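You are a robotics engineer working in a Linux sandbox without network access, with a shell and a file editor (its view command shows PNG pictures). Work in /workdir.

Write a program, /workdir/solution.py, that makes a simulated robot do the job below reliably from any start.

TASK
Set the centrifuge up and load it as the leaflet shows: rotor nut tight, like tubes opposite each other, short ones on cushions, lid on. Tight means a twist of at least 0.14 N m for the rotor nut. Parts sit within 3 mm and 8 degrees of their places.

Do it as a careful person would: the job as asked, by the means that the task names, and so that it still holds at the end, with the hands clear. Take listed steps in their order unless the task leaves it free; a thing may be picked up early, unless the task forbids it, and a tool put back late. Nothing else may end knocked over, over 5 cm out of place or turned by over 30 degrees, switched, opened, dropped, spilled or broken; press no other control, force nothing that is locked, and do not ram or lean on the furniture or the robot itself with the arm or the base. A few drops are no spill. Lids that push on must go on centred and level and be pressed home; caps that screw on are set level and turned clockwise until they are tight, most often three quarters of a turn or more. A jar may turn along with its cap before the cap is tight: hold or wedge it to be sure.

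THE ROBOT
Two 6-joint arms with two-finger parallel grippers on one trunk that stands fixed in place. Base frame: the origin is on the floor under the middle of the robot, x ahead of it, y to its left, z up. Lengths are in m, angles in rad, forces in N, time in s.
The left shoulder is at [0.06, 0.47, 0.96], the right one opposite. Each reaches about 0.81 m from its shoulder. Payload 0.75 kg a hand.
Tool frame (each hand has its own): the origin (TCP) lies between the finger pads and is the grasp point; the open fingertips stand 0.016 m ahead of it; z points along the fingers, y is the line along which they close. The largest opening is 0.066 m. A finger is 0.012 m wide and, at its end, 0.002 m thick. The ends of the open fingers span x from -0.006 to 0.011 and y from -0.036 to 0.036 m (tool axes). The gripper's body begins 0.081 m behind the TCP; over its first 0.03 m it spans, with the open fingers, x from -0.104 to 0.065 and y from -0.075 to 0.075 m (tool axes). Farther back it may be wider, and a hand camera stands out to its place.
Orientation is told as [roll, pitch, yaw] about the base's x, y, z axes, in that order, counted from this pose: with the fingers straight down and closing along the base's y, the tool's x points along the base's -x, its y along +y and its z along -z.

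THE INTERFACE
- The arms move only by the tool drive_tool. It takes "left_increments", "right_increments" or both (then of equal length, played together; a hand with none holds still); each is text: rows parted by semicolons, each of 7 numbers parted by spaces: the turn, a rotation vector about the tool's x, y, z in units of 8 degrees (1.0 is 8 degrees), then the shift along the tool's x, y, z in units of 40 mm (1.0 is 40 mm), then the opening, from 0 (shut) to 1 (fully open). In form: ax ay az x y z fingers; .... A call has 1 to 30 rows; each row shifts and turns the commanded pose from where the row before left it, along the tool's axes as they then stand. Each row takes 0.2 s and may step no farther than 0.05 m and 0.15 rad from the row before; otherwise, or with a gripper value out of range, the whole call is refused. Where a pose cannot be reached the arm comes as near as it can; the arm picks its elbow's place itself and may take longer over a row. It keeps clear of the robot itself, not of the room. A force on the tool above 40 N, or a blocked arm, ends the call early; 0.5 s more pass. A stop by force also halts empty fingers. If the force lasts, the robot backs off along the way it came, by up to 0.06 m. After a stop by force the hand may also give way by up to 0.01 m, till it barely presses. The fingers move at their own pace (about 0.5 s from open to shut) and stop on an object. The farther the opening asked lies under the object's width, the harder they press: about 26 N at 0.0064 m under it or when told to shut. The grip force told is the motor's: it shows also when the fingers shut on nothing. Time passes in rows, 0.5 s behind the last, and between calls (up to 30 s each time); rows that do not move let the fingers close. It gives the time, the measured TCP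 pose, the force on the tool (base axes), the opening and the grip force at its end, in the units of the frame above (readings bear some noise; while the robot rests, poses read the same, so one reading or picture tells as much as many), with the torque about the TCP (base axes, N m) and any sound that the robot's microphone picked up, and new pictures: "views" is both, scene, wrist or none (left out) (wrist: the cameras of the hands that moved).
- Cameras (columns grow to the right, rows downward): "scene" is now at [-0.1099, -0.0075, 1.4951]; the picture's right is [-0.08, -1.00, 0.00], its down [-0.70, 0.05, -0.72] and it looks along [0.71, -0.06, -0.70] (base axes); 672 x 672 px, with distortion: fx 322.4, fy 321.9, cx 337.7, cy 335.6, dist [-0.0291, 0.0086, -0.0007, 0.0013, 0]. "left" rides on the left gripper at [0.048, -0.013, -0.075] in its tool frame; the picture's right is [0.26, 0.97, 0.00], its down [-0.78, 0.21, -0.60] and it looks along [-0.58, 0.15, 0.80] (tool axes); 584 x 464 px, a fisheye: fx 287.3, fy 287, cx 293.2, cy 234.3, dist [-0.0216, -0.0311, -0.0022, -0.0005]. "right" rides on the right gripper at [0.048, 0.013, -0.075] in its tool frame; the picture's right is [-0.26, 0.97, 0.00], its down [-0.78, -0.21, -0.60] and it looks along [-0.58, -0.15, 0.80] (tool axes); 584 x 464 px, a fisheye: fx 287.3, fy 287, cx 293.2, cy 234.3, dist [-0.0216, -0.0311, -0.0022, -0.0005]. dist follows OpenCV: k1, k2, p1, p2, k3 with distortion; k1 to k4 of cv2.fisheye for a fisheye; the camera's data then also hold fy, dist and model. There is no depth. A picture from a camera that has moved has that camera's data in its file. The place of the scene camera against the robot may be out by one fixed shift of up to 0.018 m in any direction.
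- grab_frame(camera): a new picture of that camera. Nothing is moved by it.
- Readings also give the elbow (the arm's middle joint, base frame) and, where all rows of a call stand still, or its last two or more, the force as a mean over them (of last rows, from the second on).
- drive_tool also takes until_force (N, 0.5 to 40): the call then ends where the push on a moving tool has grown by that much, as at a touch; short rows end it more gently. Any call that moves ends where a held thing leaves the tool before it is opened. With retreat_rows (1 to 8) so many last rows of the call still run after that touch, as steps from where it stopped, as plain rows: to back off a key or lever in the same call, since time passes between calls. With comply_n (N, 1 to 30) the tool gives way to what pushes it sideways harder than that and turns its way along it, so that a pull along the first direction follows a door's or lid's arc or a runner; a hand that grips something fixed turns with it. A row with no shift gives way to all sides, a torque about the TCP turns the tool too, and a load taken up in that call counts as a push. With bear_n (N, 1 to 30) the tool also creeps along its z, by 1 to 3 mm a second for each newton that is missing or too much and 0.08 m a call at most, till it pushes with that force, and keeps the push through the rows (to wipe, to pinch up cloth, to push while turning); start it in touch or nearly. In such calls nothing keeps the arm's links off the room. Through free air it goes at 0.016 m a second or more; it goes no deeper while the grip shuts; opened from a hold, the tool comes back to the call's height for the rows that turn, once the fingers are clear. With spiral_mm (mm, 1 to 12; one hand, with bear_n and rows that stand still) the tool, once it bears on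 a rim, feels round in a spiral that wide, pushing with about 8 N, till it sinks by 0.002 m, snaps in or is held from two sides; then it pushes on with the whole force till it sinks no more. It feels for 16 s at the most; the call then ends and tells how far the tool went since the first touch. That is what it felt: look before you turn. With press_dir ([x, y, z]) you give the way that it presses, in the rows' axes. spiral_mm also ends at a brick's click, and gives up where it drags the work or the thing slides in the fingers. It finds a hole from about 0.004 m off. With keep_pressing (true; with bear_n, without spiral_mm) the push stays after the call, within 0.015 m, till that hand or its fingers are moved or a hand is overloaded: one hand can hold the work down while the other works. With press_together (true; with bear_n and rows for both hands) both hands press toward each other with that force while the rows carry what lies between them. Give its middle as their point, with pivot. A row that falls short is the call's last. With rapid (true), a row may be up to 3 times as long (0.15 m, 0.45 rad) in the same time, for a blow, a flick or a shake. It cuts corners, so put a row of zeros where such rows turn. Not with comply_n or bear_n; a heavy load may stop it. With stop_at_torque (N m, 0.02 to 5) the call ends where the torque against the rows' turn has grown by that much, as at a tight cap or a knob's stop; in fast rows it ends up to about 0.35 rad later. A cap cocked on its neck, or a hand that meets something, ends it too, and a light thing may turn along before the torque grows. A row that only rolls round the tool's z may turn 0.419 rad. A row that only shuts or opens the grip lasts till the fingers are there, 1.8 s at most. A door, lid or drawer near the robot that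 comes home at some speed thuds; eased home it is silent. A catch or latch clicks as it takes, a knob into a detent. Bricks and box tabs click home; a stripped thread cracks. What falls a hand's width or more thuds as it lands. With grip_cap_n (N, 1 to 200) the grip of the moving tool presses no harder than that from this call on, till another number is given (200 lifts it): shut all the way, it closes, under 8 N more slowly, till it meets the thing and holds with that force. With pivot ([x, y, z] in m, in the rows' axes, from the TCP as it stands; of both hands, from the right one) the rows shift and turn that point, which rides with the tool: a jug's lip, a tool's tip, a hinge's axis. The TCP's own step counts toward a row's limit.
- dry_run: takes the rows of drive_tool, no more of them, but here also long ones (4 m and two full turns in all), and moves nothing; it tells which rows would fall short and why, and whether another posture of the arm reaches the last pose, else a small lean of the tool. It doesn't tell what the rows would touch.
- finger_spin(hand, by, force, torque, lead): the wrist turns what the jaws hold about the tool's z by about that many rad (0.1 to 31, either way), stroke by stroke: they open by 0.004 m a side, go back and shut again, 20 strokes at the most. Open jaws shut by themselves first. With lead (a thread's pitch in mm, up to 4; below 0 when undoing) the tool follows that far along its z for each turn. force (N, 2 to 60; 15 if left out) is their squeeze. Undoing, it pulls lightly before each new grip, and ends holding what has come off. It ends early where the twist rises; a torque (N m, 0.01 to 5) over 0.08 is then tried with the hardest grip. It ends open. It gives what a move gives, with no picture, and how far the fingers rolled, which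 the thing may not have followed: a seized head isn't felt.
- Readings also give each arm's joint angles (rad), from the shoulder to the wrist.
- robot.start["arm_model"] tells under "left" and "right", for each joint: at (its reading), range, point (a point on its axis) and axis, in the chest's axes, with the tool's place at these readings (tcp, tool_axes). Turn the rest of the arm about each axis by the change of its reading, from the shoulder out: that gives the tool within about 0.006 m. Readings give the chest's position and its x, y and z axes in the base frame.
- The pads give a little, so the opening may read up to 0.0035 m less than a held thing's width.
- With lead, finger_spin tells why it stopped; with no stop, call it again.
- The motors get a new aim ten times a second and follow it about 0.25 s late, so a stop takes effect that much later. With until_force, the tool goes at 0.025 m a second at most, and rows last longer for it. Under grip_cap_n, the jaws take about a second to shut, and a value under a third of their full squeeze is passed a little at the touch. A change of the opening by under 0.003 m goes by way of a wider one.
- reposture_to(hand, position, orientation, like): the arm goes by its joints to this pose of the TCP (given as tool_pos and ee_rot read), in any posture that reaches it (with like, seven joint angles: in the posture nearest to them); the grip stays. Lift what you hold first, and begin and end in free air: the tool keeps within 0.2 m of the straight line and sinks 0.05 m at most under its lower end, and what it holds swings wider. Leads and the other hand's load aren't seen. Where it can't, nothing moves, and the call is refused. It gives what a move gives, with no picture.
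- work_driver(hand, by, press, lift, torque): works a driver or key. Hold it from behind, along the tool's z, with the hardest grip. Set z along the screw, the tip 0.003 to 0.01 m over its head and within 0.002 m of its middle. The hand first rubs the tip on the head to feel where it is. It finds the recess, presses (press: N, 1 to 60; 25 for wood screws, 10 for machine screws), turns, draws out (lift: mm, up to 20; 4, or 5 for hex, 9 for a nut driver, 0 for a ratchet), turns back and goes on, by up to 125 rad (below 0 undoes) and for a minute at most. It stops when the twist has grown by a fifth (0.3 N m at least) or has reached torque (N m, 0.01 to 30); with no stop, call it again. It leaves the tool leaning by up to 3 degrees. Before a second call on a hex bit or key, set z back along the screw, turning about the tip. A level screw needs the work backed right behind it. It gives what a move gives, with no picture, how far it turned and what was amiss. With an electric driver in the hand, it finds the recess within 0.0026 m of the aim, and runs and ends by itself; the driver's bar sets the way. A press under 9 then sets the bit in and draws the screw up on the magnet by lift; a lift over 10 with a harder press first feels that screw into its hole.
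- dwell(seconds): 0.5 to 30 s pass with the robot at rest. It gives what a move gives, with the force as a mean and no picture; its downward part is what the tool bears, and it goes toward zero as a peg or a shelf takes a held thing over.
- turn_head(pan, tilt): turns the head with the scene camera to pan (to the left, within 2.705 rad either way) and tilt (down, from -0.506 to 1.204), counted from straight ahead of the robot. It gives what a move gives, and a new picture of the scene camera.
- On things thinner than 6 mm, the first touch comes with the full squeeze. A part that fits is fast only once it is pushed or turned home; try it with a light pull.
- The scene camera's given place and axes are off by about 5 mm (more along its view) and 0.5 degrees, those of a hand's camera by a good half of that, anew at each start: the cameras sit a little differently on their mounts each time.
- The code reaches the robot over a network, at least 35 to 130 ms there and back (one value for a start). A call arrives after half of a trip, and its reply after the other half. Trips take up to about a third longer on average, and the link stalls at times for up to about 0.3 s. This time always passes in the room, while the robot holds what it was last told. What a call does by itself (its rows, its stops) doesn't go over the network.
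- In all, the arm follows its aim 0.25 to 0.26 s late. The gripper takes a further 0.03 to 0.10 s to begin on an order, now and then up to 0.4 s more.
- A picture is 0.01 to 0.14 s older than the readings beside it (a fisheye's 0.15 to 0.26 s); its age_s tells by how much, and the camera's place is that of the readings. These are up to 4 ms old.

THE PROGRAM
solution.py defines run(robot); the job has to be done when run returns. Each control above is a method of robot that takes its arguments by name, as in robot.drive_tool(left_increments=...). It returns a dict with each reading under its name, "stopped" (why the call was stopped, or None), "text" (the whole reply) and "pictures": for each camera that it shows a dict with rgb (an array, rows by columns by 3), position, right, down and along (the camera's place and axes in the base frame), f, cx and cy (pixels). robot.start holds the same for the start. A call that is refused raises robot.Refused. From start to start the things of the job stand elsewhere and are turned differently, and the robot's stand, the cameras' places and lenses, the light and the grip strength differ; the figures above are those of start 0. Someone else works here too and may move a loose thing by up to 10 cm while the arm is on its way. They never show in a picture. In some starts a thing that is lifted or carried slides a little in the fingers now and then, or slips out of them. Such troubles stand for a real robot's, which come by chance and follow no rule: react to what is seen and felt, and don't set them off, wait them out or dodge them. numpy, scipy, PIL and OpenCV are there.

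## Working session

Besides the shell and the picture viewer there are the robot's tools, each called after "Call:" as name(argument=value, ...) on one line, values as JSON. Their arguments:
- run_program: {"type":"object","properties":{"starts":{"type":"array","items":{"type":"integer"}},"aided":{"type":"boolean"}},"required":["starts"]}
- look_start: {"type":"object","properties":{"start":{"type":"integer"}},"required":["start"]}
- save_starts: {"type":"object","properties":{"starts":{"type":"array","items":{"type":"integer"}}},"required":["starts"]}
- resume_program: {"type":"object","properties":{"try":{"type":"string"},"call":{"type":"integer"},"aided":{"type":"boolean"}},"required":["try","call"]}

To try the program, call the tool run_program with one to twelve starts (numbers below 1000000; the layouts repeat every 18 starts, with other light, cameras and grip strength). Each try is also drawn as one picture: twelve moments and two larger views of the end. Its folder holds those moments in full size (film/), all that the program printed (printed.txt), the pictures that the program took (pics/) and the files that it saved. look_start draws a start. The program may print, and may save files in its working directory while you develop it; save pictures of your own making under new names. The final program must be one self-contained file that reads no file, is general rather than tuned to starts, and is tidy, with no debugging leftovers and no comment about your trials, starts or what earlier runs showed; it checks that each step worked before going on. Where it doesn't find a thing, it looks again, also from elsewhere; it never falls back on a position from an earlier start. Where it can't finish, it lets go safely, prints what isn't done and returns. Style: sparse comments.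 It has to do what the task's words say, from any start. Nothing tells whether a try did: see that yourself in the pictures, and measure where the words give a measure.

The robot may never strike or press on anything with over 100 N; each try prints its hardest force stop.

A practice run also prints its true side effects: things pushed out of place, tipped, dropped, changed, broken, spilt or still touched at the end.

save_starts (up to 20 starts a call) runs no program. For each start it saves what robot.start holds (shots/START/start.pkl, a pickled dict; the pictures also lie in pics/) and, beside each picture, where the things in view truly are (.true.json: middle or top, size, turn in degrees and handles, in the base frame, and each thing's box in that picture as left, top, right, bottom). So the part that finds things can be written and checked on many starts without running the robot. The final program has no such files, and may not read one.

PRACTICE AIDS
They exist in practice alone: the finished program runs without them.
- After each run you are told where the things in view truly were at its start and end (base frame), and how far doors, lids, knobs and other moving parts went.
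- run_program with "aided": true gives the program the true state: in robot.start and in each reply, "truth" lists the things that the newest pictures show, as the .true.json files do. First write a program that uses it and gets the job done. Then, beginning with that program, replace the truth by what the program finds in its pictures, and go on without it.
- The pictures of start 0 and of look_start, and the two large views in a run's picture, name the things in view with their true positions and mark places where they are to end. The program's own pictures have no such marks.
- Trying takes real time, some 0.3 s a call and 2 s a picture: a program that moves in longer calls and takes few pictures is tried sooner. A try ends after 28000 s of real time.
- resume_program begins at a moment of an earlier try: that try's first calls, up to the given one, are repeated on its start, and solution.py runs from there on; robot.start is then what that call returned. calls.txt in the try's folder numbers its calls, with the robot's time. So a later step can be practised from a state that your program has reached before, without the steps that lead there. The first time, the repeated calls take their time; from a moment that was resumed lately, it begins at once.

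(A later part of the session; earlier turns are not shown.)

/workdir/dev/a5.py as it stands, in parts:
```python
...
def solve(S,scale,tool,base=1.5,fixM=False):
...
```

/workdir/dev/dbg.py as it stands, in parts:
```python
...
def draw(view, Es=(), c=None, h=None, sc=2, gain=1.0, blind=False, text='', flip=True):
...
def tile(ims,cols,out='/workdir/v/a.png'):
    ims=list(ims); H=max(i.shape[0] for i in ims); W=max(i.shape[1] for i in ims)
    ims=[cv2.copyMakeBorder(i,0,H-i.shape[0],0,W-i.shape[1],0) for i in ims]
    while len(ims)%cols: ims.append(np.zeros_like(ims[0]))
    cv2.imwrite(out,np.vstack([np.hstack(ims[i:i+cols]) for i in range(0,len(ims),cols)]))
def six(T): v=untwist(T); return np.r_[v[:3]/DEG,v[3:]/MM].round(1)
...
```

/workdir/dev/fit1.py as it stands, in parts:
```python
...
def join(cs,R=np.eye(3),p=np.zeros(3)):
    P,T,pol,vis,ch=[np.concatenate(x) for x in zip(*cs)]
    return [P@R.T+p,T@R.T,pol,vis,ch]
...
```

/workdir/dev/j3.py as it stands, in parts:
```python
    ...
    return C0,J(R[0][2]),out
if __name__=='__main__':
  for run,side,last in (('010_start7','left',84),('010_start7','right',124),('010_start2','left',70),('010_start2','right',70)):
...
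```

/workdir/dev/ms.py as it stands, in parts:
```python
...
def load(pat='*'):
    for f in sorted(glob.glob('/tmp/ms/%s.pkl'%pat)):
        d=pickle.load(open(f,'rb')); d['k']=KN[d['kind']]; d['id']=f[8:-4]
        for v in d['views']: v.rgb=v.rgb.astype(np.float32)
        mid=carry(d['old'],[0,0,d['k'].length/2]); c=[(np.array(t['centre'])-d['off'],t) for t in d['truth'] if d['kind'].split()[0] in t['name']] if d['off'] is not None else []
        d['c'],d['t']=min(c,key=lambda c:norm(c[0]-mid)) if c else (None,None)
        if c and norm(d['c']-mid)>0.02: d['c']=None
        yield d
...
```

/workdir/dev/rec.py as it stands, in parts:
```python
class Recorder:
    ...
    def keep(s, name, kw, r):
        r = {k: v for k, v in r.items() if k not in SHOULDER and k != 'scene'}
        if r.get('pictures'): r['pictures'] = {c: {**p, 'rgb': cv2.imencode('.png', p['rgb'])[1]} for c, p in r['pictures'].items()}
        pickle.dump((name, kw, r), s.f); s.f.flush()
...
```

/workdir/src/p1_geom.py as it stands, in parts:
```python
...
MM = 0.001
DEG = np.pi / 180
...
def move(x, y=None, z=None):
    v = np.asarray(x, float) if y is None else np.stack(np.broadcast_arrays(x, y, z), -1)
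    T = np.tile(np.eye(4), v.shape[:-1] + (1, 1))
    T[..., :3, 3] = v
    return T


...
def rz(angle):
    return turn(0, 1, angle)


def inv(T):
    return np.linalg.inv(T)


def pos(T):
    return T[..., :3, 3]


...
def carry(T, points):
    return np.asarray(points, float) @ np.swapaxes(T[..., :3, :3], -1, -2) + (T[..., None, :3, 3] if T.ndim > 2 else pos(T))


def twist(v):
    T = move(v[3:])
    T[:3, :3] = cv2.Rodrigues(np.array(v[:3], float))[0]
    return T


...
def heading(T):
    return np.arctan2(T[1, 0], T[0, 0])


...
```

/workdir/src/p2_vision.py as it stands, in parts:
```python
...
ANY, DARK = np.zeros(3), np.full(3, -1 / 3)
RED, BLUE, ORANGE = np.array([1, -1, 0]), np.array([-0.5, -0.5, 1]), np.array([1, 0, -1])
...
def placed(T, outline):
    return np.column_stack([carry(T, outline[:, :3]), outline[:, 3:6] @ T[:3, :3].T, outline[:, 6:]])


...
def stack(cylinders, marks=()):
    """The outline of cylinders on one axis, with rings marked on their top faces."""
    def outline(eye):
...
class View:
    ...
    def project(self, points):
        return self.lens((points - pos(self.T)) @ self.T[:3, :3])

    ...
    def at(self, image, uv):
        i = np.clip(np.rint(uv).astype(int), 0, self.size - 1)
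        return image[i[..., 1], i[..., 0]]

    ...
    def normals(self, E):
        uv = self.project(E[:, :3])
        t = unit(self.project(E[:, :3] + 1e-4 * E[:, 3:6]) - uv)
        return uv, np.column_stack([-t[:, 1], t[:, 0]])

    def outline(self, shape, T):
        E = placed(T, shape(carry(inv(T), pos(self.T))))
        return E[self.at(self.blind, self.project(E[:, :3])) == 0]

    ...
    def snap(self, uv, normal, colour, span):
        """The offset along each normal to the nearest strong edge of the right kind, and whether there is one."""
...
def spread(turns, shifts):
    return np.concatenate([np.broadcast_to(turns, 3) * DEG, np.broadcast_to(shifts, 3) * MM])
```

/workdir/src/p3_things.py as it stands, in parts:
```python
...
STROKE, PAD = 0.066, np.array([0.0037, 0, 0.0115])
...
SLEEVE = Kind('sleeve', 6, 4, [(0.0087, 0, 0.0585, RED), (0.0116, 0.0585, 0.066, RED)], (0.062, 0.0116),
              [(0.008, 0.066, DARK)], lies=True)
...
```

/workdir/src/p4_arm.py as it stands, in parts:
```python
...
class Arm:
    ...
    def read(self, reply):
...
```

```bash
cd /workdir; cat src/p9_job.py dev/dbg.py dev/rec.py; cat dev/ms.py dev/n6.py; ls /tmp/ms | wc -l; cat /tmp/a.py
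```

```text
# ---------------------------------------------------------------- the job

class Job(Handler):
    def slide(self, by):
        """Shifts the empty centrifuge along x with the shut fingers of both hands in its bowl."""
        bench, way, starts = self.bench, np.array([np.sign(by), 0, 0]), []
        spindle, reach = pos(bench.machine.T), abs(by) + 0.009
        turn, tilt, roll = np.array(list(itertools.product(TURNS, np.arange(5, 35, 5) * DEG, TURNS))).T
        for arm in self.arms:
            side, P = np.array([0, -MIRROR[arm.side], 0]), hand_points(arm.side, 0)
            T = move(spindle + (LEDGE - 0.024) * UP + 0.03 * way + 0.05 * side) @ aim(turn, tilt) @ rz(roll) @ move(-PAD)
            across = ((carry(T, P) - spindle) @ side).min(1)
            extra = (strain(arm.joints(move((reach + 0.035) * way) @ T)) + 20 * (axis(T) @ way - 0.2) ** 2 + tilt
                     + 300 * np.maximum(0.03 - across, 0))
            cost = self.planner.cost(arm, [T], 0, extra=extra)
            T, free = T[cost.argmin()], np.arange(0, 0.06, MM)[:, None] * way
            touch = move(free[np.argmax(bench.gap(carry(move(free) @ T, P)).min(1) < 0)]) @ T
            note('slide', arm.side, round(cost.min(), 1), six(T), arm.joints(T).round(2))  #D
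            arm.fix, self.watcher = np.eye(4), None
            self.travel(arm, arm.joints(move(0.09 * UP) @ T), 0)
            starts.append((arm, T, touch))
        for arm, T, touch in starts:
            arm.glide(T, touch)

        def gone():
            return np.mean([(pos(arm.pose()) - pos(touch)) @ way for arm, _, touch in starts])

        def push(arm, touch, ahead):
            above = arm.pose()[2, 3] - touch[2, 3]
            rise = np.clip(0.5 * MM * (arm.force[2] - 5), -above, 2 * MM)
            note('   push', round(gone() / MM), round(above / MM), arm.force)  #D
            return arm.nudge(move(ahead * way + (above + rise) * UP) @ touch, 0.6)

        for _ in range(50):
            ahead = min(gone() + 0.008, reach + 0.002)
            if gone() > reach or any(push(arm, touch, ahead) for arm, _, touch in starts):
                break
        shift = gone() * way
        for arm, T, _ in starts:
            arm.slacken()
        for arm, T, _ in starts:
            arm.glide(move(shift) @ T, move(shift + 0.09 * UP) @ T)
        self.relocate(self.nearest(spindle), move(shift - 0.007 * way) @ bench.machine.T)

    def make_room(self):
        """Draws the centrifuge forward off parts that are shut in behind it, and leaves it near its place."""
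        machine, needs = self.bench.machine, self.planner.room_needed(self.arms)
        origin, need = pos(machine.T), max(needs.values(), default=0)
        if need:
            self.slide(-need)
        if need > 0.04:
            for part in needs:
                def shut_in():
                    return part in self.bench.parts and norm(part.middle() - there) < 0.02

                there = part.middle()
                self.persist(lambda: self.bring(*self.planner.relay(self.arms, part, deck=False)[1:]), lambda: not shut_in(), 4)
        self.persist(lambda: self.slide(origin[0] - 0.015 - machine.T[0, 3]), lambda: norm(pos(machine.T) - origin) < 0.044, 3)

    def align(self, arm, rotor):
        """Finds how the rotor is turned on its spindle. Returns the pictures."""
        rotor.seated = False
        views = self.sight(arm)
        rotor.seated = True
        clear = [self.uncluttered(view) for view in views]
        T = search(clear, ROTOR.outline, rotor.T, grid(0, 0, steps(30 * DEG, DEG), 0, 0, 0))
        T, matched = fit(clear, ROTOR.outline, T, spread([0.3, 0.3, 5], 0.3))
        note('align %.2f' % matched, six(inv(rotor.T) @ T))  #D
        if matched > 0.5:
            rotor.T = T
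        return views

    def tighten(self, nut, rotor):
        """Runs the nut down the stud, stroke by stroke, till it takes well over the twist that is asked for."""
        spindle = pos(self.bench.machine.T)
        arm, grip_point = self.nearest(spindle), move(PAD)
        x, y, _ = spindle - SHOULDER[arm.side]
        width, level = 2 * NUT.grip_radius, rotor.T[2, 3] + HUB_TOP + 0.0125

        def pads(angle, rise=0.0):
            return move(*spindle[:2], level + rise) @ aim(np.arctan2(y, x) + angle, 25 * DEG)

        def swing(angles, speed, rise=0.0):
            arm.follow(arm.joints(pads(angles, rise) @ inv(grip_point)), speed)

        def resistance():
            return -(arm.torque @ axis(arm.pose())) / np.cos(25 * DEG)

        def state(tag):  #D
            T = inv(pads(0)) @ arm.pose() @ grip_point  #D
            note(tag, ((pos(arm.pose() @ grip_point) - pos(pads(0))) / MM).round(1), '%.1f' % (wrap(heading(arm.pose()) - heading(pads(0))) / DEG), arm.force, arm.torque, '%.2f' % resistance(), '%.1f' % (arm.opening / MM))  #D

        arc = np.arange(70, -71, -10) * DEG
        arc = arc[self.planner.cost(arm, [pads(arc) @ inv(grip_point)], width + GAPE, [nut]) < EASY - 2]
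        note('arc', arm.side, (arc / DEG).round())  #D
        self.watch(arm.twin, arm.joints(pads(arc) @ inv(grip_point)))
        self.travel(arm, arm.joints(pads(arc[len(arc) // 2], 0.06) @ inv(grip_point)), width + GAPE)
        arm.glide(pads(arc[len(arc) // 2], 0.03) @ inv(grip_point))
        self.sight(arm)
        arm.glide(pads(arc[0], 0.03) @ inv(grip_point))
        free = []
        for _ in range(60):
            arm.settle(pads(arc[0]) @ inv(grip_point), spread(4, 1.5))
            arm.jaws(width - 0.0047)
            state('gripped')  #D
            if arm.opening < width - 0.004:
                raise Trouble('the fingers missed the rotor nut')
            swing(arc[1:], 1.5)
            state('turned')  #D
            free.append(resistance())
            drift = norm((pos(arm.pose() @ grip_point) - spindle)[:2])
            arm.jaws(width + GAPE)
            if free[-1] > np.median(free) + 0.12 or drift > 3.5 * MM or len(free) % 10 == 0:
                middle = len(arc) // 3
                swing(arc[:middle - 1 if middle else None:-1][1:], 2, 0.004)
                arm.settle(pads(arc[middle]) @ inv(grip_point), spread(4, 1))
                arm.jaws(0)
                for angle in arc[middle] - np.arange(1, 9) * 3 * DEG:
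                    swing(np.array([angle]), 1)
                    state('proof')  #D
                    if resistance() > min(np.median(free), 0.1) + 0.22:
                        arm.slacken()
                        arm.jaws(width + GAPE)
                        self.lift(arm, 0.025 * UP)
                        return arm
                arm.jaws(width + GAPE)
                swing(arc[middle + 2::-1], 2, 0.004)
            else:
                swing(arc[-2::-1], 2, 0.004)
        raise Trouble('the rotor nut did not get tight')

    def fasten(self, nut, rotor):
        arm = self.tighten(nut, rotor)
        views = self.align(arm, rotor)
        home = rotor.T @ move(0, 0, HUB_TOP)
        T, matched = fit(views, NUT.outline, search(views, NUT.outline, home, grid(0, 0, 0, 0, 0, steps(0.01, MM))), spread(1, 1))
        for v in views: show('nut', v, NUT.outline, T)  #D
        note('nut %.2f' % matched, six(inv(home) @ T))  #D
        nut.T = home @ move(0, 0, pos(inv(home) @ T)[2])
        snapshot(self)  #D

    def press(self, lid):
        """Presses the lid home by its knob."""
        knob = carry(lid.T, [0, 0, LID.length])
        arm = self.nearest(knob)
        x, y, _ = knob - SHOULDER[arm.side]
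        T = move(knob) @ aim(np.arctan2(y, x), 20 * DEG) @ move(-0.0037, 0, -0.016)
        self.travel(arm, arm.joints(move(0, 0, 0.04) @ T), 0)
        self.sight(arm)
        arm.glide(move(0, 0, 0.01) @ T)
        arm.settle(move(0, 0, 0.002) @ T, spread(3, 1.5))
        arm.bear(-UP, 12)
        note('pressed', six(inv(T) @ arm.pose()), arm.force)  #D
        self.lift(arm, 0.03 * UP)
        return arm

    def work(self):
        bench, machine, hub = self.bench, self.bench.machine, BASE_TOP + RING.length
        self.task = 'finding the things'
        if not bench.parts:  #D
            self.survey()
            self.seats = {}  #D
            snapshot(self)  #D
        def memo(key, seats): return self.__dict__.setdefault('seats', {}).setdefault(key, seats)  #D
        if 'room' not in self.__dict__.setdefault('seats', {}):  #D
            self.make_room()
            self.seats['room'] = 1  #D
            snapshot(self)  #D
        self.task = 'the damper ring'
        self.fill(memo('ring', [Seat(RING, machine, move(0, 0, BASE_TOP), (STUD_TOP - BASE_TOP, SHAFT_TOP - BASE_TOP), 0.002, 0.02)]))
        self.task = 'the rotor'
        rotor, = self.fill(memo('rotor', [Seat(ROTOR, machine, move(0, 0, hub) @ rz(30 * DEG), (STUD_TOP - hub, SHAFT_TOP - hub), 0.002, 0.025)]))
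        if 'align' not in self.seats:  #D
            self.seats['align'] = 1  #D
            rotor.T = self.seats['rotor'][0].pose()
            self.align(self.watcher.twin if self.watcher else self.nearest(pos(machine.T)), rotor)
        self.task = 'the rotor nut'
        nut, = self.fill(memo('nut', [Seat(NUT, rotor, move(0, 0, HUB_TOP + 0.0072), (0.009,), -0.003, 0.0045)]))
        self.persist(lambda: self.fasten(nut, rotor), lambda: pos(inv(rotor.T) @ nut.T)[2] < HUB_TOP + 0.003, 3)
        self.task = 'the sleeves'
        sleeves = self.fill(memo('sleeves', [Seat(SLEEVE, rotor, rz(k * 60 * DEG) @ MOUTH @ move(0, 0, -0.0585), (0.0585,), 0.008, 0.03, 0.0585)
                             for k in range(6)]))
        self.task = 'the cushions'
        self.fill(memo('cushions', [Seat(CUSHION, sleeve, move(0, 0, 0.002), (0.064,), 0.055, 0.059, 0.064) for sleeve in sleeves[::3]]))
        self.task = 'the tubes'
        self.fill(memo('tubes', [Seat(kind, sleeve, move(0, 0, 0.085 - kind.length), (kind.length - 0.019,), 0.008, kind.length - 0.044, kind.length - 0.019)
                   for kind, sleeve in zip([GREEN_TUBE, YELLOW_TUBE, PURPLE_TUBE] * 2, sleeves)]))
        self.task = 'the lid'
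        lid, = self.fill(memo('lid', [Seat(LID, machine, move(0, 0, LEDGE), (DECK - LEDGE,), -0.004, 0.0025)]))
        self.inspect(self.press(lid), self.seats['lid'][0], lid)

    def finish(self):
        self.persist(lambda: None, lambda: True, 1)
        for arm in self.arms:
            self.park(arm)


def run(robot):
    robot = Recorder(robot)  #D
    job = restore(robot) or Job(robot)  #D
    try:
        job.work()
        job.finish()
    except Trouble as trouble:
        print('Not done:', job.task, trouble)
        note('NOT DONE', job.task, trouble)  #D
    except Done: pass  #D
    except Exception:  #D
        import traceback; note(traceback.format_exc()); raise  #D
    finally:  #D
        finish(robot)  #D
import pickle, json, glob, os, sys, time
np.set_printoptions(linewidth=200, suppress=True, precision=2)
def draw(view, Es=(), c=None, h=None, sc=2, gain=1.0, blind=False, text='', flip=True):
    im=np.clip(255*(view.rgb[...,::-1]/255.)**(1/gain),0,255).astype(np.uint8)
    if blind: im[view.blind>0]=im[view.blind>0]//2+np.array([0,40,0],np.uint8)
    if c is None: x0=y0=0; W,H=view.size
    else: x0,y0,W,H=c[0]-h,c[1]-h,2*h,2*h
    M=np.array([[sc,0,-x0*sc+(sc-1)/2],[0,sc,-y0*sc+(sc-1)/2]],float)
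    im=cv2.warpAffine(im,M,(int(W*sc),int(H*sc)),flags=cv2.INTER_CUBIC)
    for i,E in enumerate(Es):
        for q in view.project(np.atleast_2d(E)[:,:3]):
            if np.all(abs(q)<3000): cv2.circle(im,tuple((M@[q[0],q[1],1]*16).astype(int)),14,[(0,255,0),(0,255,255),(255,255,0),(255,0,255)][i%4],-1,cv2.LINE_AA,4)
    if flip and view.fisheye: im=im[::-1,::-1].copy()
    if text: cv2.putText(im,text,(4,16),0,0.5,(0,255,255),1)
    return im
def tile(ims,cols,out='/workdir/v/a.png'):
    ims=list(ims); H=max(i.shape[0] for i in ims); W=max(i.shape[1] for i in ims)
    ims=[cv2.copyMakeBorder(i,0,H-i.shape[0],0,W-i.shape[1],0) for i in ims]
    while len(ims)%cols: ims.append(np.zeros_like(ims[0]))
    cv2.imwrite(out,np.vstack([np.hstack(ims[i:i+cols]) for i in range(0,len(ims),cols)]))
def six(T): v=untwist(T); return np.r_[v[:3]/DEG,v[3:]/MM].round(1)
def truth(s): return json.load(open(f'/workdir/shots/{s}/pics/000_scene.true.json'))['things']
def true_machine(s):
    c=[t for t in truth(s) if t['name']=='centrifuge'][0]
    return move(*c['centre'][:2],TABLE)@rz(np.radians(c['yaw']+90))@move(0.025,0,0)
NAMES={'damper ring':'RING','rotor':'ROTOR','tube sleeve':'SLEEVE','tube cushion':'CUSHION','short green-capped tube':'GREEN_TUBE','purple-capped tube':'PURPLE_TUBE','yellow-capped tube':'YELLOW_TUBE'}
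def true_parts(things):
    out=[]
    for t in things:
        k=globals().get(NAMES.get(t['name'],'LID' if 'lid' in t['name'] else 'NUT' if 'nut' in t['name'] else '-'))
        if k: out.append((k,move(*t['centre'][:2],t['foot_top_z'][0])@rz(np.radians(t['yaw'])),t))
    return out
def all_true(lists):
    out=[]
    for things in lists:
        for k,T,t in true_parts(things or []):
            if not any(k is k2 and norm(pos(T)-pos(T2))<0.004 for k2,T2,_ in out): out.append((k,T,t))
    return out

class Recorder:
    """Passes calls on to the robot and keeps the replies."""
    def __init__(s, robot):
        s.robot, s.Refused, s.start, s.n, s.t0 = robot, robot.Refused, robot.start, 0, time.time()
        s.f = open('calls.pkl', 'wb'); s.keep('start', {}, robot.start); s.truth = robot.start.get('truth'); s.pics = 0; s.busy = 0
    def keep(s, name, kw, r):
        r = {k: v for k, v in r.items() if k not in SHOULDER and k != 'scene'}
        if r.get('pictures'): r['pictures'] = {c: {**p, 'rgb': cv2.imencode('.png', p['rgb'])[1]} for c, p in r['pictures'].items()}
        pickle.dump((name, kw, r), s.f); s.f.flush()
    def __getattr__(s, name):
        def call(**kw):
            t = time.time(); r = getattr(s.robot, name)(**kw); s.busy += time.time() - t; s.n += 1; s.keep(name, kw, r)
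            if r.get('pictures'): s.truth = r.get('truth'); s.pics += 1
            return r
        return call
def records(folder):
    out = []
    with open(folder + '/calls.pkl', 'rb') as f:
        while True:
            try: out.append(pickle.load(f))
            except EOFError: return out
def unpack(r):
    r = dict(r)
    if r.get('pictures'): r['pictures'] = {c: {**p, 'rgb': cv2.imdecode(p['rgb'], 1)} for c, p in r['pictures'].items()}
    return r
class Done(BaseException): pass
class Replayer:
    def __init__(s, folder, n=0):
        s.log = records(folder); s.n = n; s.start = unpack(s.log[n][2]); s.Refused = KeyError; s.truth = s.start.get('truth'); s.t0 = time.time(); s.pics = 0; s.busy = 0
    def __getattr__(s, name):
        def call(**kw):
            s.n += 1
            if s.n >= len(s.log) or s.log[s.n][0] != name: raise Done((s.n, name))
            r = unpack(s.log[s.n][2])
            if r.get('pictures'): s.truth = r.get('truth')
            return r
        return call
LOG={'t0':time.time(),'robot':None,'shows':[],'f':None,'n':0}
def note(*a):
    r=LOG['robot']
    if LOG['f'] is None: LOG['f']=open('log.txt','w') if r is not None and not isinstance(r,Replayer) else sys.stdout
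    print('%3d %4d'%(r.n if r else 0,time.time()-LOG['t0']),*a,file=LOG['f'],flush=True)
def show(tag,view,shape,T):
    r=LOG['robot']; E=view.outline(shape,T)
    if not len(E): return
    uv=view.project(E[:,:3]); c=(uv.min(0)+uv.max(0))/2; h=int(max(45,np.ptp(uv,axis=0).max()/2+15))
    os.makedirs('show',exist_ok=True); LOG['n']+=1
    cv2.imwrite('show/%04d_%03d_%s.jpg'%(r.n,LOG['n'],tag),draw(view,[E],c=c.astype(int),h=h,sc=190/h,text='%d %s'%(r.n,tag),gain=1.3))
class _P(pickle.Pickler):
    def persistent_id(s,o):
        if isinstance(o,Kind): return o.name
        if isinstance(o,(Recorder,Replayer)): return 'robot'
        if isinstance(o,type) and o.__name__ in ('Job','Arm','Bench','Planner','Part','Seat','Stopover'): return 'class '+o.__name__
def snapshot(job):
    r=LOG['robot']; os.makedirs('snap',exist_ok=True)
    with open('snap/%04d.pkl'%r.n,'wb') as f: _P(f).dump(job)
    note('snapshot',round(time.time()-LOG['t0']))
def thaw(path,robot):
    class U(pickle.Unpickler):
        def persistent_load(s,i): return robot if i=='robot' else globals()[i[6:]] if i.startswith('class ') else [k for k in KINDS if k.name==i][0]
    return U(open(path,'rb')).load()
def restore(robot):
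    LOG['robot']=robot; LOG['t0']=time.time()
    if robot.start['clock']<1: return None
    path=open('/workdir/dev/resume.txt').read().strip(); robot.n=int(os.path.basename(path)[:-4])
    job=thaw(path,robot); job.arms[0].twin,job.arms[1].twin=job.arms[::-1]; job.__dict__.setdefault('watcher',None); job.bench.__dict__.setdefault('missed',[])
    for a in job.arms:
        if a.side+'_tool_pos' in robot.start: a.read(robot.start)
        a.__dict__.setdefault('bias',np.zeros(6)); a.reposture(a.q)
    return job
def finish(robot):
    note('end: %d calls %d pics, %.0f s, %.0f s waiting'%(robot.n,robot.pics,time.time()-LOG['t0'],robot.busy))
exec(open('/workdir/dev/ld.py').read())
KN={k.name:k for k in KINDS}
def load(pat='*'):
    for f in sorted(glob.glob('/tmp/ms/%s.pkl'%pat)):
        d=pickle.load(open(f,'rb')); d['k']=KN[d['kind']]; d['id']=f[8:-4]
        for v in d['views']: v.rgb=v.rgb.astype(np.float32)
        mid=carry(d['old'],[0,0,d['k'].length/2]); c=[(np.array(t['centre'])-d['off'],t) for t in d['truth'] if d['kind'].split()[0] in t['name']] if d['off'] is not None else []
        d['c'],d['t']=min(c,key=lambda c:norm(c[0]-mid)) if c else (None,None)
        if c and norm(d['c']-mid)>0.02: d['c']=None
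        yield d
def crop(v,shape,T,text,size=380,extra=()):
    E=placed(T,shape(carry(inv(T),pos(v.T)))); uv=v.project(E[:,:3]); c=(uv.min(0)+uv.max(0))/2; h=int(max(40,np.ptp(uv,axis=0).max()/2+14))
    return draw(v,[E,*extra],c=c.astype(int),h=h,sc=size/2/h,text=text,gain=1.3)
exec(open('/workdir/dev/rp.py').read())
run=sys.argv[1]; note=lambda *a:0
snaps=sorted(int(f[-8:-4]) for f in glob.glob('/workdir/runs/%s/snap/*.pkl'%run))
job=replay(run,int(sys.argv[2])); job.arms[0].twin,job.arms[1].twin=job.arms[::-1]; R=LOG['robot'].log
tr=[t for r in R[300:] for t in (r[2].get('truth') or []) if t['name']=='rotor'][-1]
old=Handler.find_held; count={}
def hook(self,arm,views,seat):
    n=LOG['robot'].n; T=old(self,arm,views,seat); key=(id(arm.held),id(arm.source)); count[key]=count.get(key,0)+1; keep.append(arm.source)
    vs=[]
    for v in views:
        v=copy.copy(v); v.rgb=v.rgb.astype(np.float16); v.slopes=None; v.patches={}; v.own=v.arm is arm; v.side=v.arm.side; v.arm=None; vs.append(v)
    rotor=self.bench.all(ROTOR,True)
    if count[key]<=3:
        pickle.dump(dict(run=run,n=n,kind=arm.held.kind.name,nth=count[key],prior=arm.held.T,old=T,tool=arm.pose(),views=vs,seat=seat.pose(),sunk=seat.sunk,stop=isinstance(seat,Stopover),rim=seat.rims[0],
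          truth=(R[n][2].get('truth') or [])+(R[n-1][2].get('truth') or []),off=np.array([*tr['centre'][:2],0])-pos(rotor[0].T)*[1,1,0] if rotor else None,opening=arm.opening),open('/tmp/ms/%s_%04d.pkl'%(run[-2:],n),'wb'))
    return T
keep=[]; Handler.find_held=hook
try: job.work()
except (Done,Trouble) as e: print('ended',e,LOG['robot'].n)
155
exec(open('/workdir/dev/ms.py').read())
for d in load():
    if d['nth']==1 and not d['stop'] and d['c'] is not None and d['k'] not in (LID,):
        m=[0,0,d['k'].length/2]; Rt=d['tool'][:3,:3]; z=axis(inv(d['tool'])@d['prior'])
        print(d['id'],d['kind'][:3],len(d['views']),'%3.0f'%np.degrees(np.arctan2(-z[0],-z[2])),'prior',((d['c']-carry(d['prior'],m))@Rt/MM).round(1),'%.0f'%(d['t']['tilt']-np.degrees(np.arccos(axis(d['prior'])[2]))),'fit',((d['c']-carry(d['old'],m))@Rt/MM).round(1))
```

```bash
cd /workdir; python3 /tmp/a.py; cat dev/ld.py dev/rp.py; ls dev; ls runs | tail -20
```

```text
20_0385 sle 2  -5 prior [-0.6  0.2  2. ] -0 fit [-0.3  0.2  1.9]
20_0418 sle 2  -2 prior [-2.  -0.9  1.5] 1 fit [-0.9 -0.2  1.3]
20_0497 sle 2   9 prior [-1.9  1.1  0.6] -0 fit [-1.7  0.8  2.5]
20_0626 sle 1   5 prior [-0.9 -0.5  3.2] -1 fit [-2.8  1.2  4.1]
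20_0743 sle 2  10 prior [0.2 2.  1.3] -0 fit [-1.9  2.   3.7]
20_0866 sle 2  20 prior [-0.2 -1.1 -0.5] -0 fit [-0.4 -0.3  0.6]
20_0935 sle 2  27 prior [-0.1  0.2  2.2] -1 fit [-0.8 -0.   1.2]
20_0979 cus 2  -1 prior [ 0.1 -0.9  3.5] -2 fit [-0.8 -0.8  3. ]
20_1009 cus 2  -1 prior [-0.7  0.1  0.5] 3 fit [-0.8  0.   0.5]
20_1036 yel 2  10 prior [ 0.4 -0.7 -2. ] 1 fit [ 0.  -1.1  0.5]
20_1072 pur 1  28 prior [ 4.5 -0.4 -2.6] 5 fit [ 5.   0.8 -2.4]
20_1227 pur 2  30 prior [ 2.6  0.1 -1.2] 4 fit [ 4.5 -0.1 -2.4]
20_1389 pur 2  34 prior [-0.   0.6 -1.5] 0 fit [0.  0.3 0.7]
20_1429 pur 2  31 prior [ 1.3 -1.5 -0.2] 2 fit [-1.2 -1.7  2.2]
20_1514 yel 2  49 prior [-3.7 -0.6  1.3] -3 fit [-1.  -0.4  3.1]
20_1550 gre 2  44 prior [-1.  -0.8 -1.7] 2 fit [-1.4 -0.8  0. ]
20_1580 yel 2 -85 prior [-0.9 -0.9 -0.3] 3 fit [-0.3 -0.5  0.2]
24_0291 sle 2  -8 prior [2.4 0.2 2.8] -6 fit [-0.6  1.3  1.8]
24_0324 sle 2  -5 prior [-0.4  1.1  1.8] -1 fit [-0.1  0.6  0.9]
24_0372 sle 1  -6 prior [-0.1  1.5  3.8] -1 fit [-0.7  1.2  2.9]
24_0504 sle 1   5 prior [-1.5 -2.9  2. ] -1 fit [-2.8 -2.4  3. ]
24_0536 sle 1  15 prior [-1.7  2.6  1.1] 0 fit [-4.3  2.9  3.3]
24_0579 sle 2  25 prior [ 0.2 -0.1  1.9] 1 fit [ 0.5 -0.   2.6]
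24_0640 sle 1  52 prior [0.2 1.3 2.1] 7 fit [-2.6  1.6  6.9]
24_0793 sle 2  60 prior [ 1.9 -1.4  3.9] 2 fit [ 0.4 -1.1  0.7]
24_0863 cus 1  -1 prior [-0.  -0.6  0.6] -2 fit [ 0.1 -0.8  0.4]
24_0954 cus 2   1 prior [ 0.9  1.2 -2.6] -0 fit [ 0.2  0.6 -2. ]
24_0984 cus 1  83 prior [ 3.9 -0.8 -2.1] 128 fit [ 2.2 -1.3 -1.9]
24_1008 gre 2   7 prior [ 2.  -1.1 -1.4] -3 fit [ 0.3 -0.3  0.8]
24_1038 yel 2  10 prior [-2.9 -1.  -0.6] 4 fit [ 0.4 -0.7 -2.6]
24_1073 pur 2  31 prior [-2.4 -1.9  1.9] -1 fit [ 0.8 -2.   1. ]
24_1104 pur 1  24 prior [ 3.8 -1.2 -1.5] 4 fit [ 4.1 -0.9 -1.6]
24_1150 yel 2  50 prior [-0.6 -1.6  2.3] -5 fit [ 1.5 -1.   1.3]
24_1182 gre 2  48 prior [-0.3 -0.2  1.2] 2 fit [-0.7  0.4 -0. ]
25_0310 sle 2  -0 prior [-0.6  0.5  1.6] -0 fit [-0.3  0.2  1.9]
25_0341 sle 2  -0 prior [-0.9  1.   1.4] -0 fit [-0.   0.7  1.3]
25_0423 sle 1  10 prior [-0.3  0.8  1.8] 1 fit [-2.9  0.9  3.9]
25_0550 sle 1  10 prior [-2.1  2.1  0.8] -0 fit [-2.6  2.6  3.8]
25_0674 sle 1  10 prior [-1.2  1.4  2.1] -0 fit [-3.7  1.9  4.2]
25_0788 sle 1  12 prior [-0.1  0.2 -2.5] 1 fit [-2.3  1.6  5.2]
25_0921 sle 1  10 prior [-1.3 -0.4  1.4] 0 fit [-0.9 -0.1  2.8]
25_0951 sle 2  15 prior [ 1.4 -0.   0.4] 4 fit [-0.2  0.7  1.2]
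25_1036 sle 2  25 prior [ 0.9 -0.4  1.3] 2 fit [-0.8 -1.1  1.9]
25_1158 sle 2  25 prior [0.5 0.9 0.9] -0 fit [-0.2  1.1  0.9]
25_1206 sle 2  46 prior [0.2 0.6 1.6] 1 fit [0.4 0.7 0.8]
25_1238 cus 2   5 prior [ 1.  -0.2  1.6] 1 fit [ 1.  -0.4  1.7]
25_1279 cus 2  10 prior [-0.9 -0.6  0. ] 1 fit [-0.5 -0.9  1. ]
25_1315 yel 2   0 prior [-1.1 -2.5 -1.3] -1 fit [-0.6 -1.3  0.5]
25_1348 pur 1  15 prior [-1.5 -1.6 -1. ] -0 fit [-2.1 -1.8  2.9]
25_1385 pur 2  19 prior [-0.1  0.2 -0.4] 3 fit [-1.5  0.1 -0.9]
25_1477 yel 1  34 prior [ 3.   0.3 -3.9] 9 fit [ 5.3  0.4 -9.1]
25_1621 gre 2  44 prior [-0.7 -1.2 -0. ] 2 fit [-0.7 -0.9  0.3]
25_1752 gre 2  34 prior [-0.1 -1.3 -0.9] 2 fit [-0.2 -1.   0.2]
25_1808 yel 2  53 prior [-0.5 -1.7  1.6] 2 fit [ 0.6 -1.4  0. ]
25_1944 yel 2  53 prior [ 1.7 -0.2 -1.9] -1 fit [0.4 0.1 0.2]
25_2061 yel 2  68 prior [-0.9 -1.7  2.6] 3 fit [ 0.1 -1.6 -0.4]
import glob
for f in sorted(glob.glob('/workdir/src/p*.py'))+['/workdir/dev/dbg.py','/workdir/dev/rec.py']: exec(compile(open(f).read(),f,'exec'))
exec(open('/workdir/dev/ld.py').read())
def replay(run,snap):
    r=Replayer('/workdir/runs/'+run,snap); LOG['robot']=r; job=thaw('/workdir/runs/%s/snap/%04d.pkl'%(run,snap),r); return job
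show=lambda *a:0
snapshot=lambda *a:0
a1.py
a2.py
a3.py
a4.py
a5.py
a6.py
a7.py
a8.py
bun.py
bun2.py
cfit.py
d0.py
dbg.py
e1.py
e2.py
e3.py
e4.py
fa.py
ffit.py
ffit2.py
ffit3.py
ffit4.py
fit0.py
fit1.py
h1.py
h2.py
j2.py
j3.py
j4.py
j5.py
j6.py
j7.py
j8.py
j9.py
jl.py
k1.py
k2.py
kfit.py
kfit2.py
kfit3.py
kin0.py
l10.py
l11.py
l8.py
l9.py
lay.py
ld.py
lib0.py
mont.py
ms.py
n1.py
n2.py
n3.py
n4.py
n5.py
n6.py
rec.py
resume.txt
rfit.py
rp.py
sh.py
st.py
sv.py
t1.py
t2.py
t3.py
tr.py
vis0.py
vw.py
x1.py
x10.py
x10a.py
x2.py
x3.py
x4.py
x5.py
x6.py
x7.py
x8.py
x9.py
021_start11
021_start12
021_start13
021_start15
021_start16
021_start17
021_start2
021_start4
021_start9
022_start15
023_start15
024_start15
025_start4
025_start6
026_start4
027_start4
028_start6
029_start20
029_start24
029_start25
```

```bash
cd /workdir; python3 -c "import mujoco" 2>&1 | tail -1; cat > /tmp/b.py <<'E'
exec(open('/workdir/dev/ms.py').read())
ims=[]
for i in ['25_0310','25_0423','20_0866','25_1036','24_0640','25_1206']:
    d=next(load(i)); v=[v for v in d['views'] if v.own][0]
    E=placed(d['old'],d['k'].outline(carry(inv(d['old']),pos(v.T)))); uv=v.project(E[:,:3]); c=(uv.min(0)+uv.max(0))/2; h=int(np.ptp(uv,axis=0).max()/2+20)
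    ims.append(draw(v,[],c=c.astype(int),h=h,sc=240/h,text=i,gain=1.3))
    print(d['t'])
tile(ims,3)
E
python3 /tmp/b.py
```

```text
{'name': 'tube sleeve', 'centre': [0.443, -0.005, 0.88], 'size': [0.024, 0.022, 0.066], 'yaw': -146.0, 'tilt': 30, 'foot_top_z': [0.844, 0.916]}
{'name': 'tube sleeve', 'centre': [0.444, 0.021, 0.874], 'size': [0.024, 0.022, 0.066], 'yaw': -75.0, 'tilt': 31, 'foot_top_z': [0.838, 0.909]}
{'name': 'tube sleeve', 'centre': [0.423, 0.083, 0.868], 'size': [0.024, 0.022, 0.066], 'yaw': -159.0, 'tilt': 30, 'foot_top_z': [0.832, 0.904]}
{'name': 'tube sleeve', 'centre': [0.422, 0.036, 0.873], 'size': [0.024, 0.022, 0.066], 'yaw': -29.0, 'tilt': 32, 'foot_top_z': [0.837, 0.909]}
{'name': 'tube sleeve', 'centre': [0.412, 0.055, 0.871], 'size': [0.024, 0.022, 0.066], 'yaw': 168.0, 'tilt': 36, 'foot_top_z': [0.835, 0.907]}
{'name': 'tube sleeve', 'centre': [0.399, 0.023, 0.877], 'size': [0.024, 0.022, 0.066], 'yaw': -71.0, 'tilt': 31, 'foot_top_z': [0.841, 0.914]}
```

View /workdir/v/a.png

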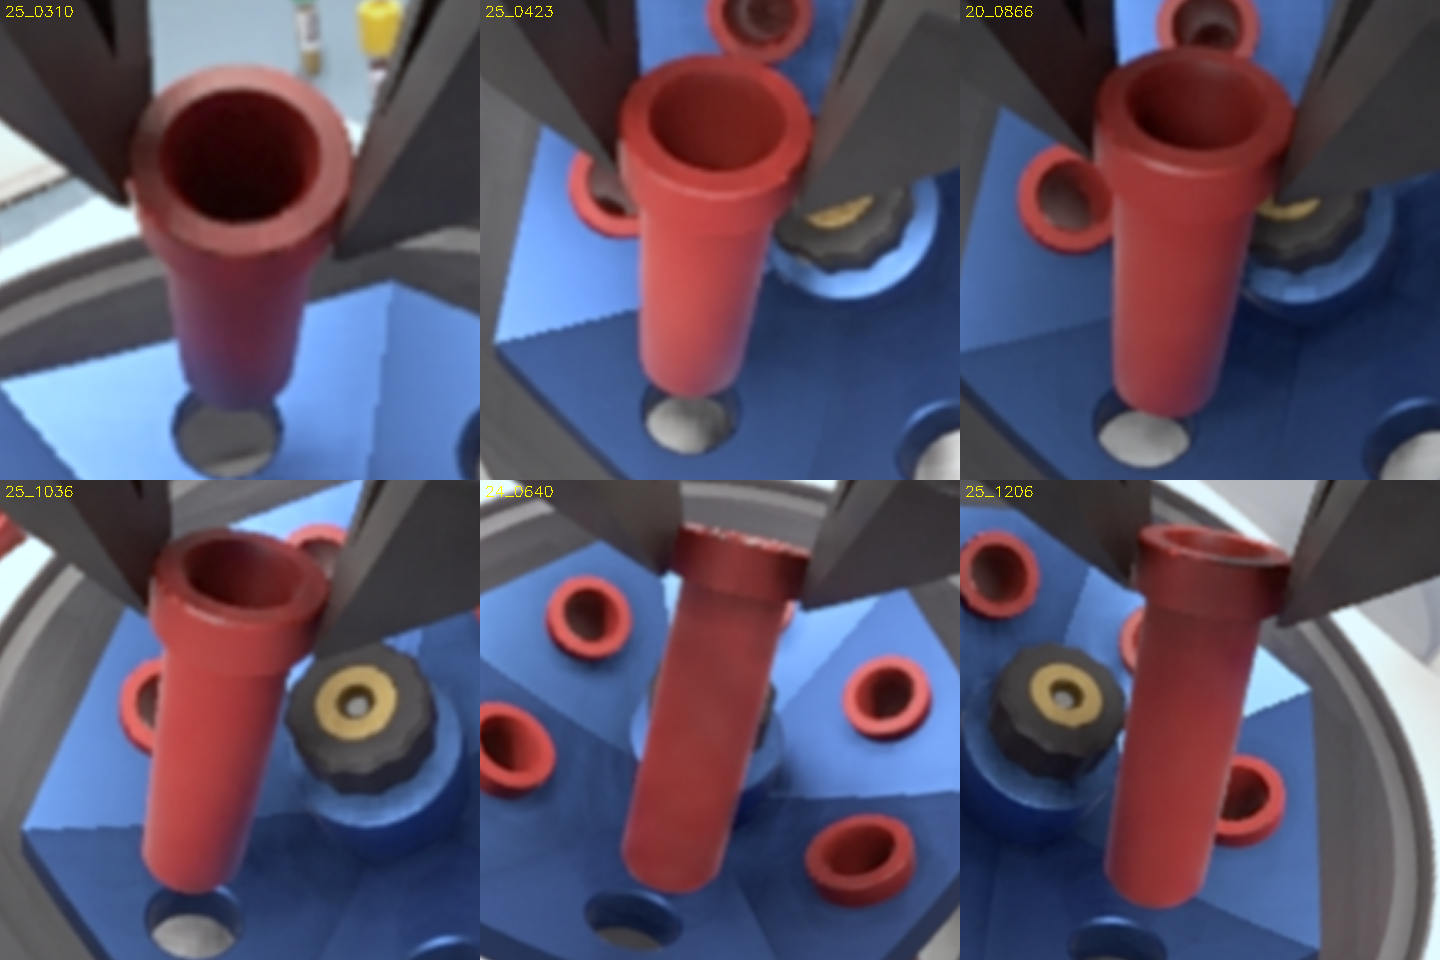

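```bash
cd /workdir; cat > /tmp/b.py <<'E'
exec(open('/workdir/dev/ms.py').read())
ims=[]
for i in ['25_0423','25_0788','24_0640']:
    d=next(load(i)); v=[v for v in d['views'] if v.own][0]
    E=placed(d['old'],d['k'].outline(carry(inv(d['old']),pos(v.T)))); uv=v.project(E[:,:3]); c=(uv.min(0)+uv.max(0))/2; h=int(np.ptp(uv,axis=0).max()/2+10)
    P=placed(d['prior'],d['k'].outline(carry(inv(d['prior']),pos(v.T))))
    ims.append(draw(v,[E,P],c=c.astype(int),h=h,sc=320/h,text=i,gain=1.3)[:,90:-90])
    print(six(inv(d['tool']@move(PAD))@d['old']@move(0,0,.062)@rz(-heading(inv(d['tool'])@d['old'])))[3:],six(inv(d['tool']@move(PAD))@d['prior']@move(0,0,.062))[3:], d['opening'], six(inv(d['tool'])@v.T))
tile(ims,3)
E
python3 /tmp/b.py
```

```text
[ 1.  -0.2 -2.1] [-0.2  0.  -0.2] 0.0224 [-31.  -24.   72.5  53.8 -11.6 -76.6]
[ 2.8 -0.6 -8.5] [-0.2  0.  -0.6] 0.0225 [-31.  -24.   72.5  53.8 -11.6 -76.6]
[-0.3 -0.4  3.1] [-1.1  0.   5. ] 0.0214 [-31.1 -23.9  72.6  48.7 -10.4 -76.3]
```

View /workdir/v/a.png

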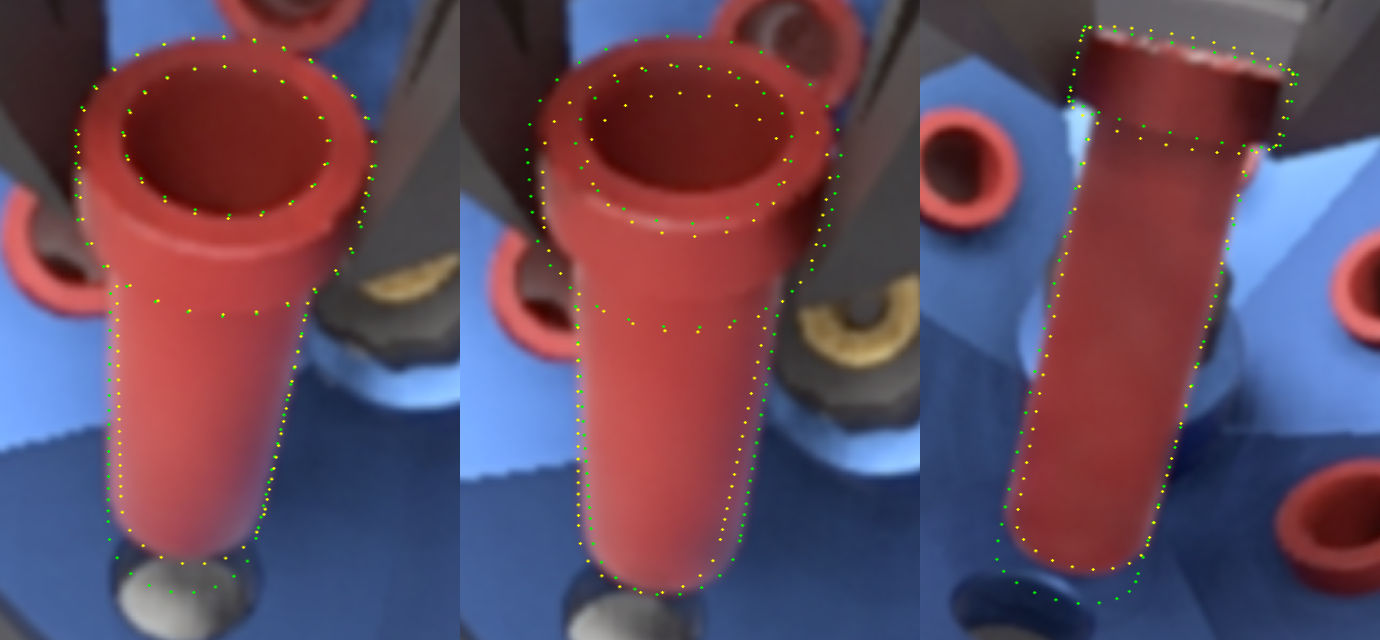

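```bash
cd /workdir; cat > dev/sb.py <<'E'
exec(open('/workdir/dev/ms.py').read())
def bundle(ds, make, p0, names, rounds=(5,4,3,2,2,2), sig=None):
    """make(p) -> outline(eye); points must keep their count for tiny changes of p"""
    p=np.array(p0,float)
    for d in ds: d['x']=np.zeros(6); d.setdefault('T0',d['prior'])
    sigma=spread([2,5,2],[3,2,3])
    for span in rounds:
        H=np.diag(np.full(len(p),1/(1*MM)**2)); g=(p0-p)/(1*MM)**2; keep=[]
        for d in ds:
            about=d['tool']@move(PAD); rest=inv(about)@d['T0']; x=d['x']; T=about@twist(x)@rest
            nudges=np.array([about@twist(x+e)@rest@inv(T) for e in 1e-5*np.eye(6)]); J=[];K=[];r=[];vis=0
            for v in d['views']:
                eye=carry(inv(T),pos(v.T)); E0=make(p)(eye); ok=v.at(v.blind,v.project(carry(T,E0[:,:3])))==0
                Es=[make(p+e)(eye) for e in 1e-7*np.eye(len(p))]
                if any(len(e)!=len(E0) for e in Es) or not ok.any(): continue
                E=placed(T,E0)[ok]; uv,n=v.normals(E); o,f=v.snap(uv,n,E[:,6:],span)
                J.append(((v.project(carry(nudges,E[:,:3]))-uv)*n).sum(2).T[f]/1e-5)
                K.append(np.array([((v.project(carry(T,e[ok,:3]))-uv)*n).sum(1)[f]/1e-7 for e in Es]).T); r.append(o[f]); vis+=len(E)
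            if not J: continue
            J,K,r=np.vstack(J),np.vstack(K),np.concatenate(r); dd=np.zeros(6)
            for k in range(6):
                w=4/(1+((J@dd-r)/max(0.9,span/(1+k/2)))**2)**2
                A=J.T@(J*w[:,None])+np.diag(sigma**-2); b=J.T@(w*r)-x/sigma**2; dd=np.linalg.solve(A,b)
            B=J.T@(K*w[:,None]); H=H+K.T@(K*w[:,None])-B.T@np.linalg.solve(A,B); g=g+K.T@(w*r)-B.T@dd; keep.append((d,A,B,dd)); d['m']=(abs(J@dd-r)<1).sum()/vis
        dp=np.linalg.solve(H,g); p=p+dp
        for d,A,B,dd in keep:
            d['x']=d['x']+dd-np.linalg.solve(A,B@dp); about=d['tool']@move(PAD); d['T']=about@twist(d['x'])@inv(about)@d['T0']
        print(span,' '.join('%s %.2f'%(n,v/MM) for n,v in zip(names,p)),'m %.2f'%np.mean([d['m'] for d,*_ in keep]))
    print('sd',(np.sqrt(np.diag(np.linalg.inv(H)))/MM).round(2)); return p
if __name__=='__main__':
    def make(p): return stack([(p[0],p[1],p[2],RED),(p[3],p[2],0.066,RED)],[(p[4],0.066,DARK)])
    for pat in ('20*','24*','25*'):
        ds=[d for d in load(pat) if d['k'] is SLEEVE and d['nth']==1 and len(d['views'])==2]
        p=bundle(ds,make,[0.009,0,0.0585,0.0116,0.008],'rb z0 zc rc ri'.split())
        for d in ds: print(d['id'],(d['x']/np.repeat([DEG,MM],3)).round(1),'%.2f'%d['m'])
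E
python3 dev/sb.py
```

```text
5 rb 9.00 z0 0.00 zc 58.50 rc 11.60 ri 8.00 m nan
4 rb 9.00 z0 0.00 zc 58.50 rc 11.60 ri 8.00 m nan
3 rb 9.00 z0 0.00 zc 58.50 rc 11.60 ri 8.00 m nan
2 rb 9.00 z0 0.00 zc 58.50 rc 11.60 ri 8.00 m nan
2 rb 9.00 z0 0.00 zc 58.50 rc 11.60 ri 8.00 m nan
2 rb 9.00 z0 0.00 zc 58.50 rc 11.60 ri 8.00 m nan
sd [1. 1. 1. 1. 1.]
numpy/_core/fromnumeric.py:3860: RuntimeWarning: Mean of empty slice.
  return _methods._mean(a, axis=axis, dtype=dtype,
numpy/_core/_methods.py:144: RuntimeWarning: invalid value encountered in scalar divide
  ret = ret.dtype.type(ret / rcount)
Traceback (most recent call last):
  File "/workdir/dev/sb.py", line 35, in <module>
    for d in ds: print(d['id'],(d['x']/np.repeat([DEG,MM],3)).round(1),'%.2f'%d['m'])
                                                                              ~^^^^^
KeyError: 'm'
```

```bash
cd /workdir; sed -i 's/\[0.009,0,0.0585,0.0116,0.008\]/[0.00903,0.00001,0.05853,0.01153,0.00803]/' dev/sb.py; python3 dev/sb.py 2>&1 | grep -v "^[5432] rb.*xx" | awk '!/^[543] /'
```

```text
2 rb 9.17 z0 1.73 zc 57.19 rc 11.47 ri 8.24 m 0.84
2 rb 9.17 z0 1.79 zc 57.17 rc 11.48 ri 8.25 m 0.84
2 rb 9.18 z0 1.78 zc 57.19 rc 11.48 ri 8.25 m 0.83
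sd [0.02 0.17 0.13 0.05 0.03]
20_0385 [ 0.1 -0.3  0.  -0.9  0.2  1. ] 0.84
20_0418 [ 2.   0.   0.1 -1.9  0.2  1.5] 0.88
20_0497 [-1.3 -0.1  0.2 -0.5  0.2 -0.6] 0.89
20_0743 [-0.5  1.8  0.1  0.4  0.1 -1. ] 0.70
20_0866 [ 0.9  0.7 -0.3 -0.3  0.1 -1.1] 0.86
20_0935 [ 1.  -1.2 -0.5  1.2  0.2  0.7] 0.84
2 rb 9.24 z0 1.74 zc 57.35 rc 11.44 ri 8.17 m 0.78
2 rb 9.25 z0 1.78 zc 57.28 rc 11.43 ri 8.17 m 0.78
2 rb 9.25 z0 1.82 zc 57.23 rc 11.43 ri 8.17 m 0.77
sd [0.02 0.14 0.14 0.05 0.04]
24_0291 [2.2 5.2 0.2 0.3 0.1 0.5] 0.72
24_0324 [ 0.1  0.2  0.  -1.   0.2  2. ] 0.76
24_0579 [-0.1  0.1  0.1 -0.3  0.2 -0.1] 0.84
24_0793 [-0.5  2.4  0.9  1.3 -0.6  3.7] 0.75
2 rb 9.07 z0 1.87 zc 57.54 rc 11.51 ri 8.27 m 0.82
2 rb 9.07 z0 1.95 zc 57.57 rc 11.52 ri 8.28 m 0.82
2 rb 9.08 z0 1.96 zc 57.58 rc 11.53 ri 8.28 m 0.82
sd [0.02 0.13 0.12 0.05 0.03]
25_0310 [ 0.3  0.1  0.  -0.8  0.3  0.9] 0.90
25_0341 [ 0.5  1.3  0.  -1.8  0.3  1.1] 0.80
25_0951 [ 1.1  4.1 -0.3 -0.4  0.2  0.5] 0.89
25_1036 [-1.   2.7  0.5  0.4  0.2  0.4] 0.75
25_1158 [ 0.3  1.2 -0.2  0.2  0.5  1. ] 0.76
25_1206 [ 0.5  1.2 -0.5 -0.7  0.1  1.2] 0.79
```

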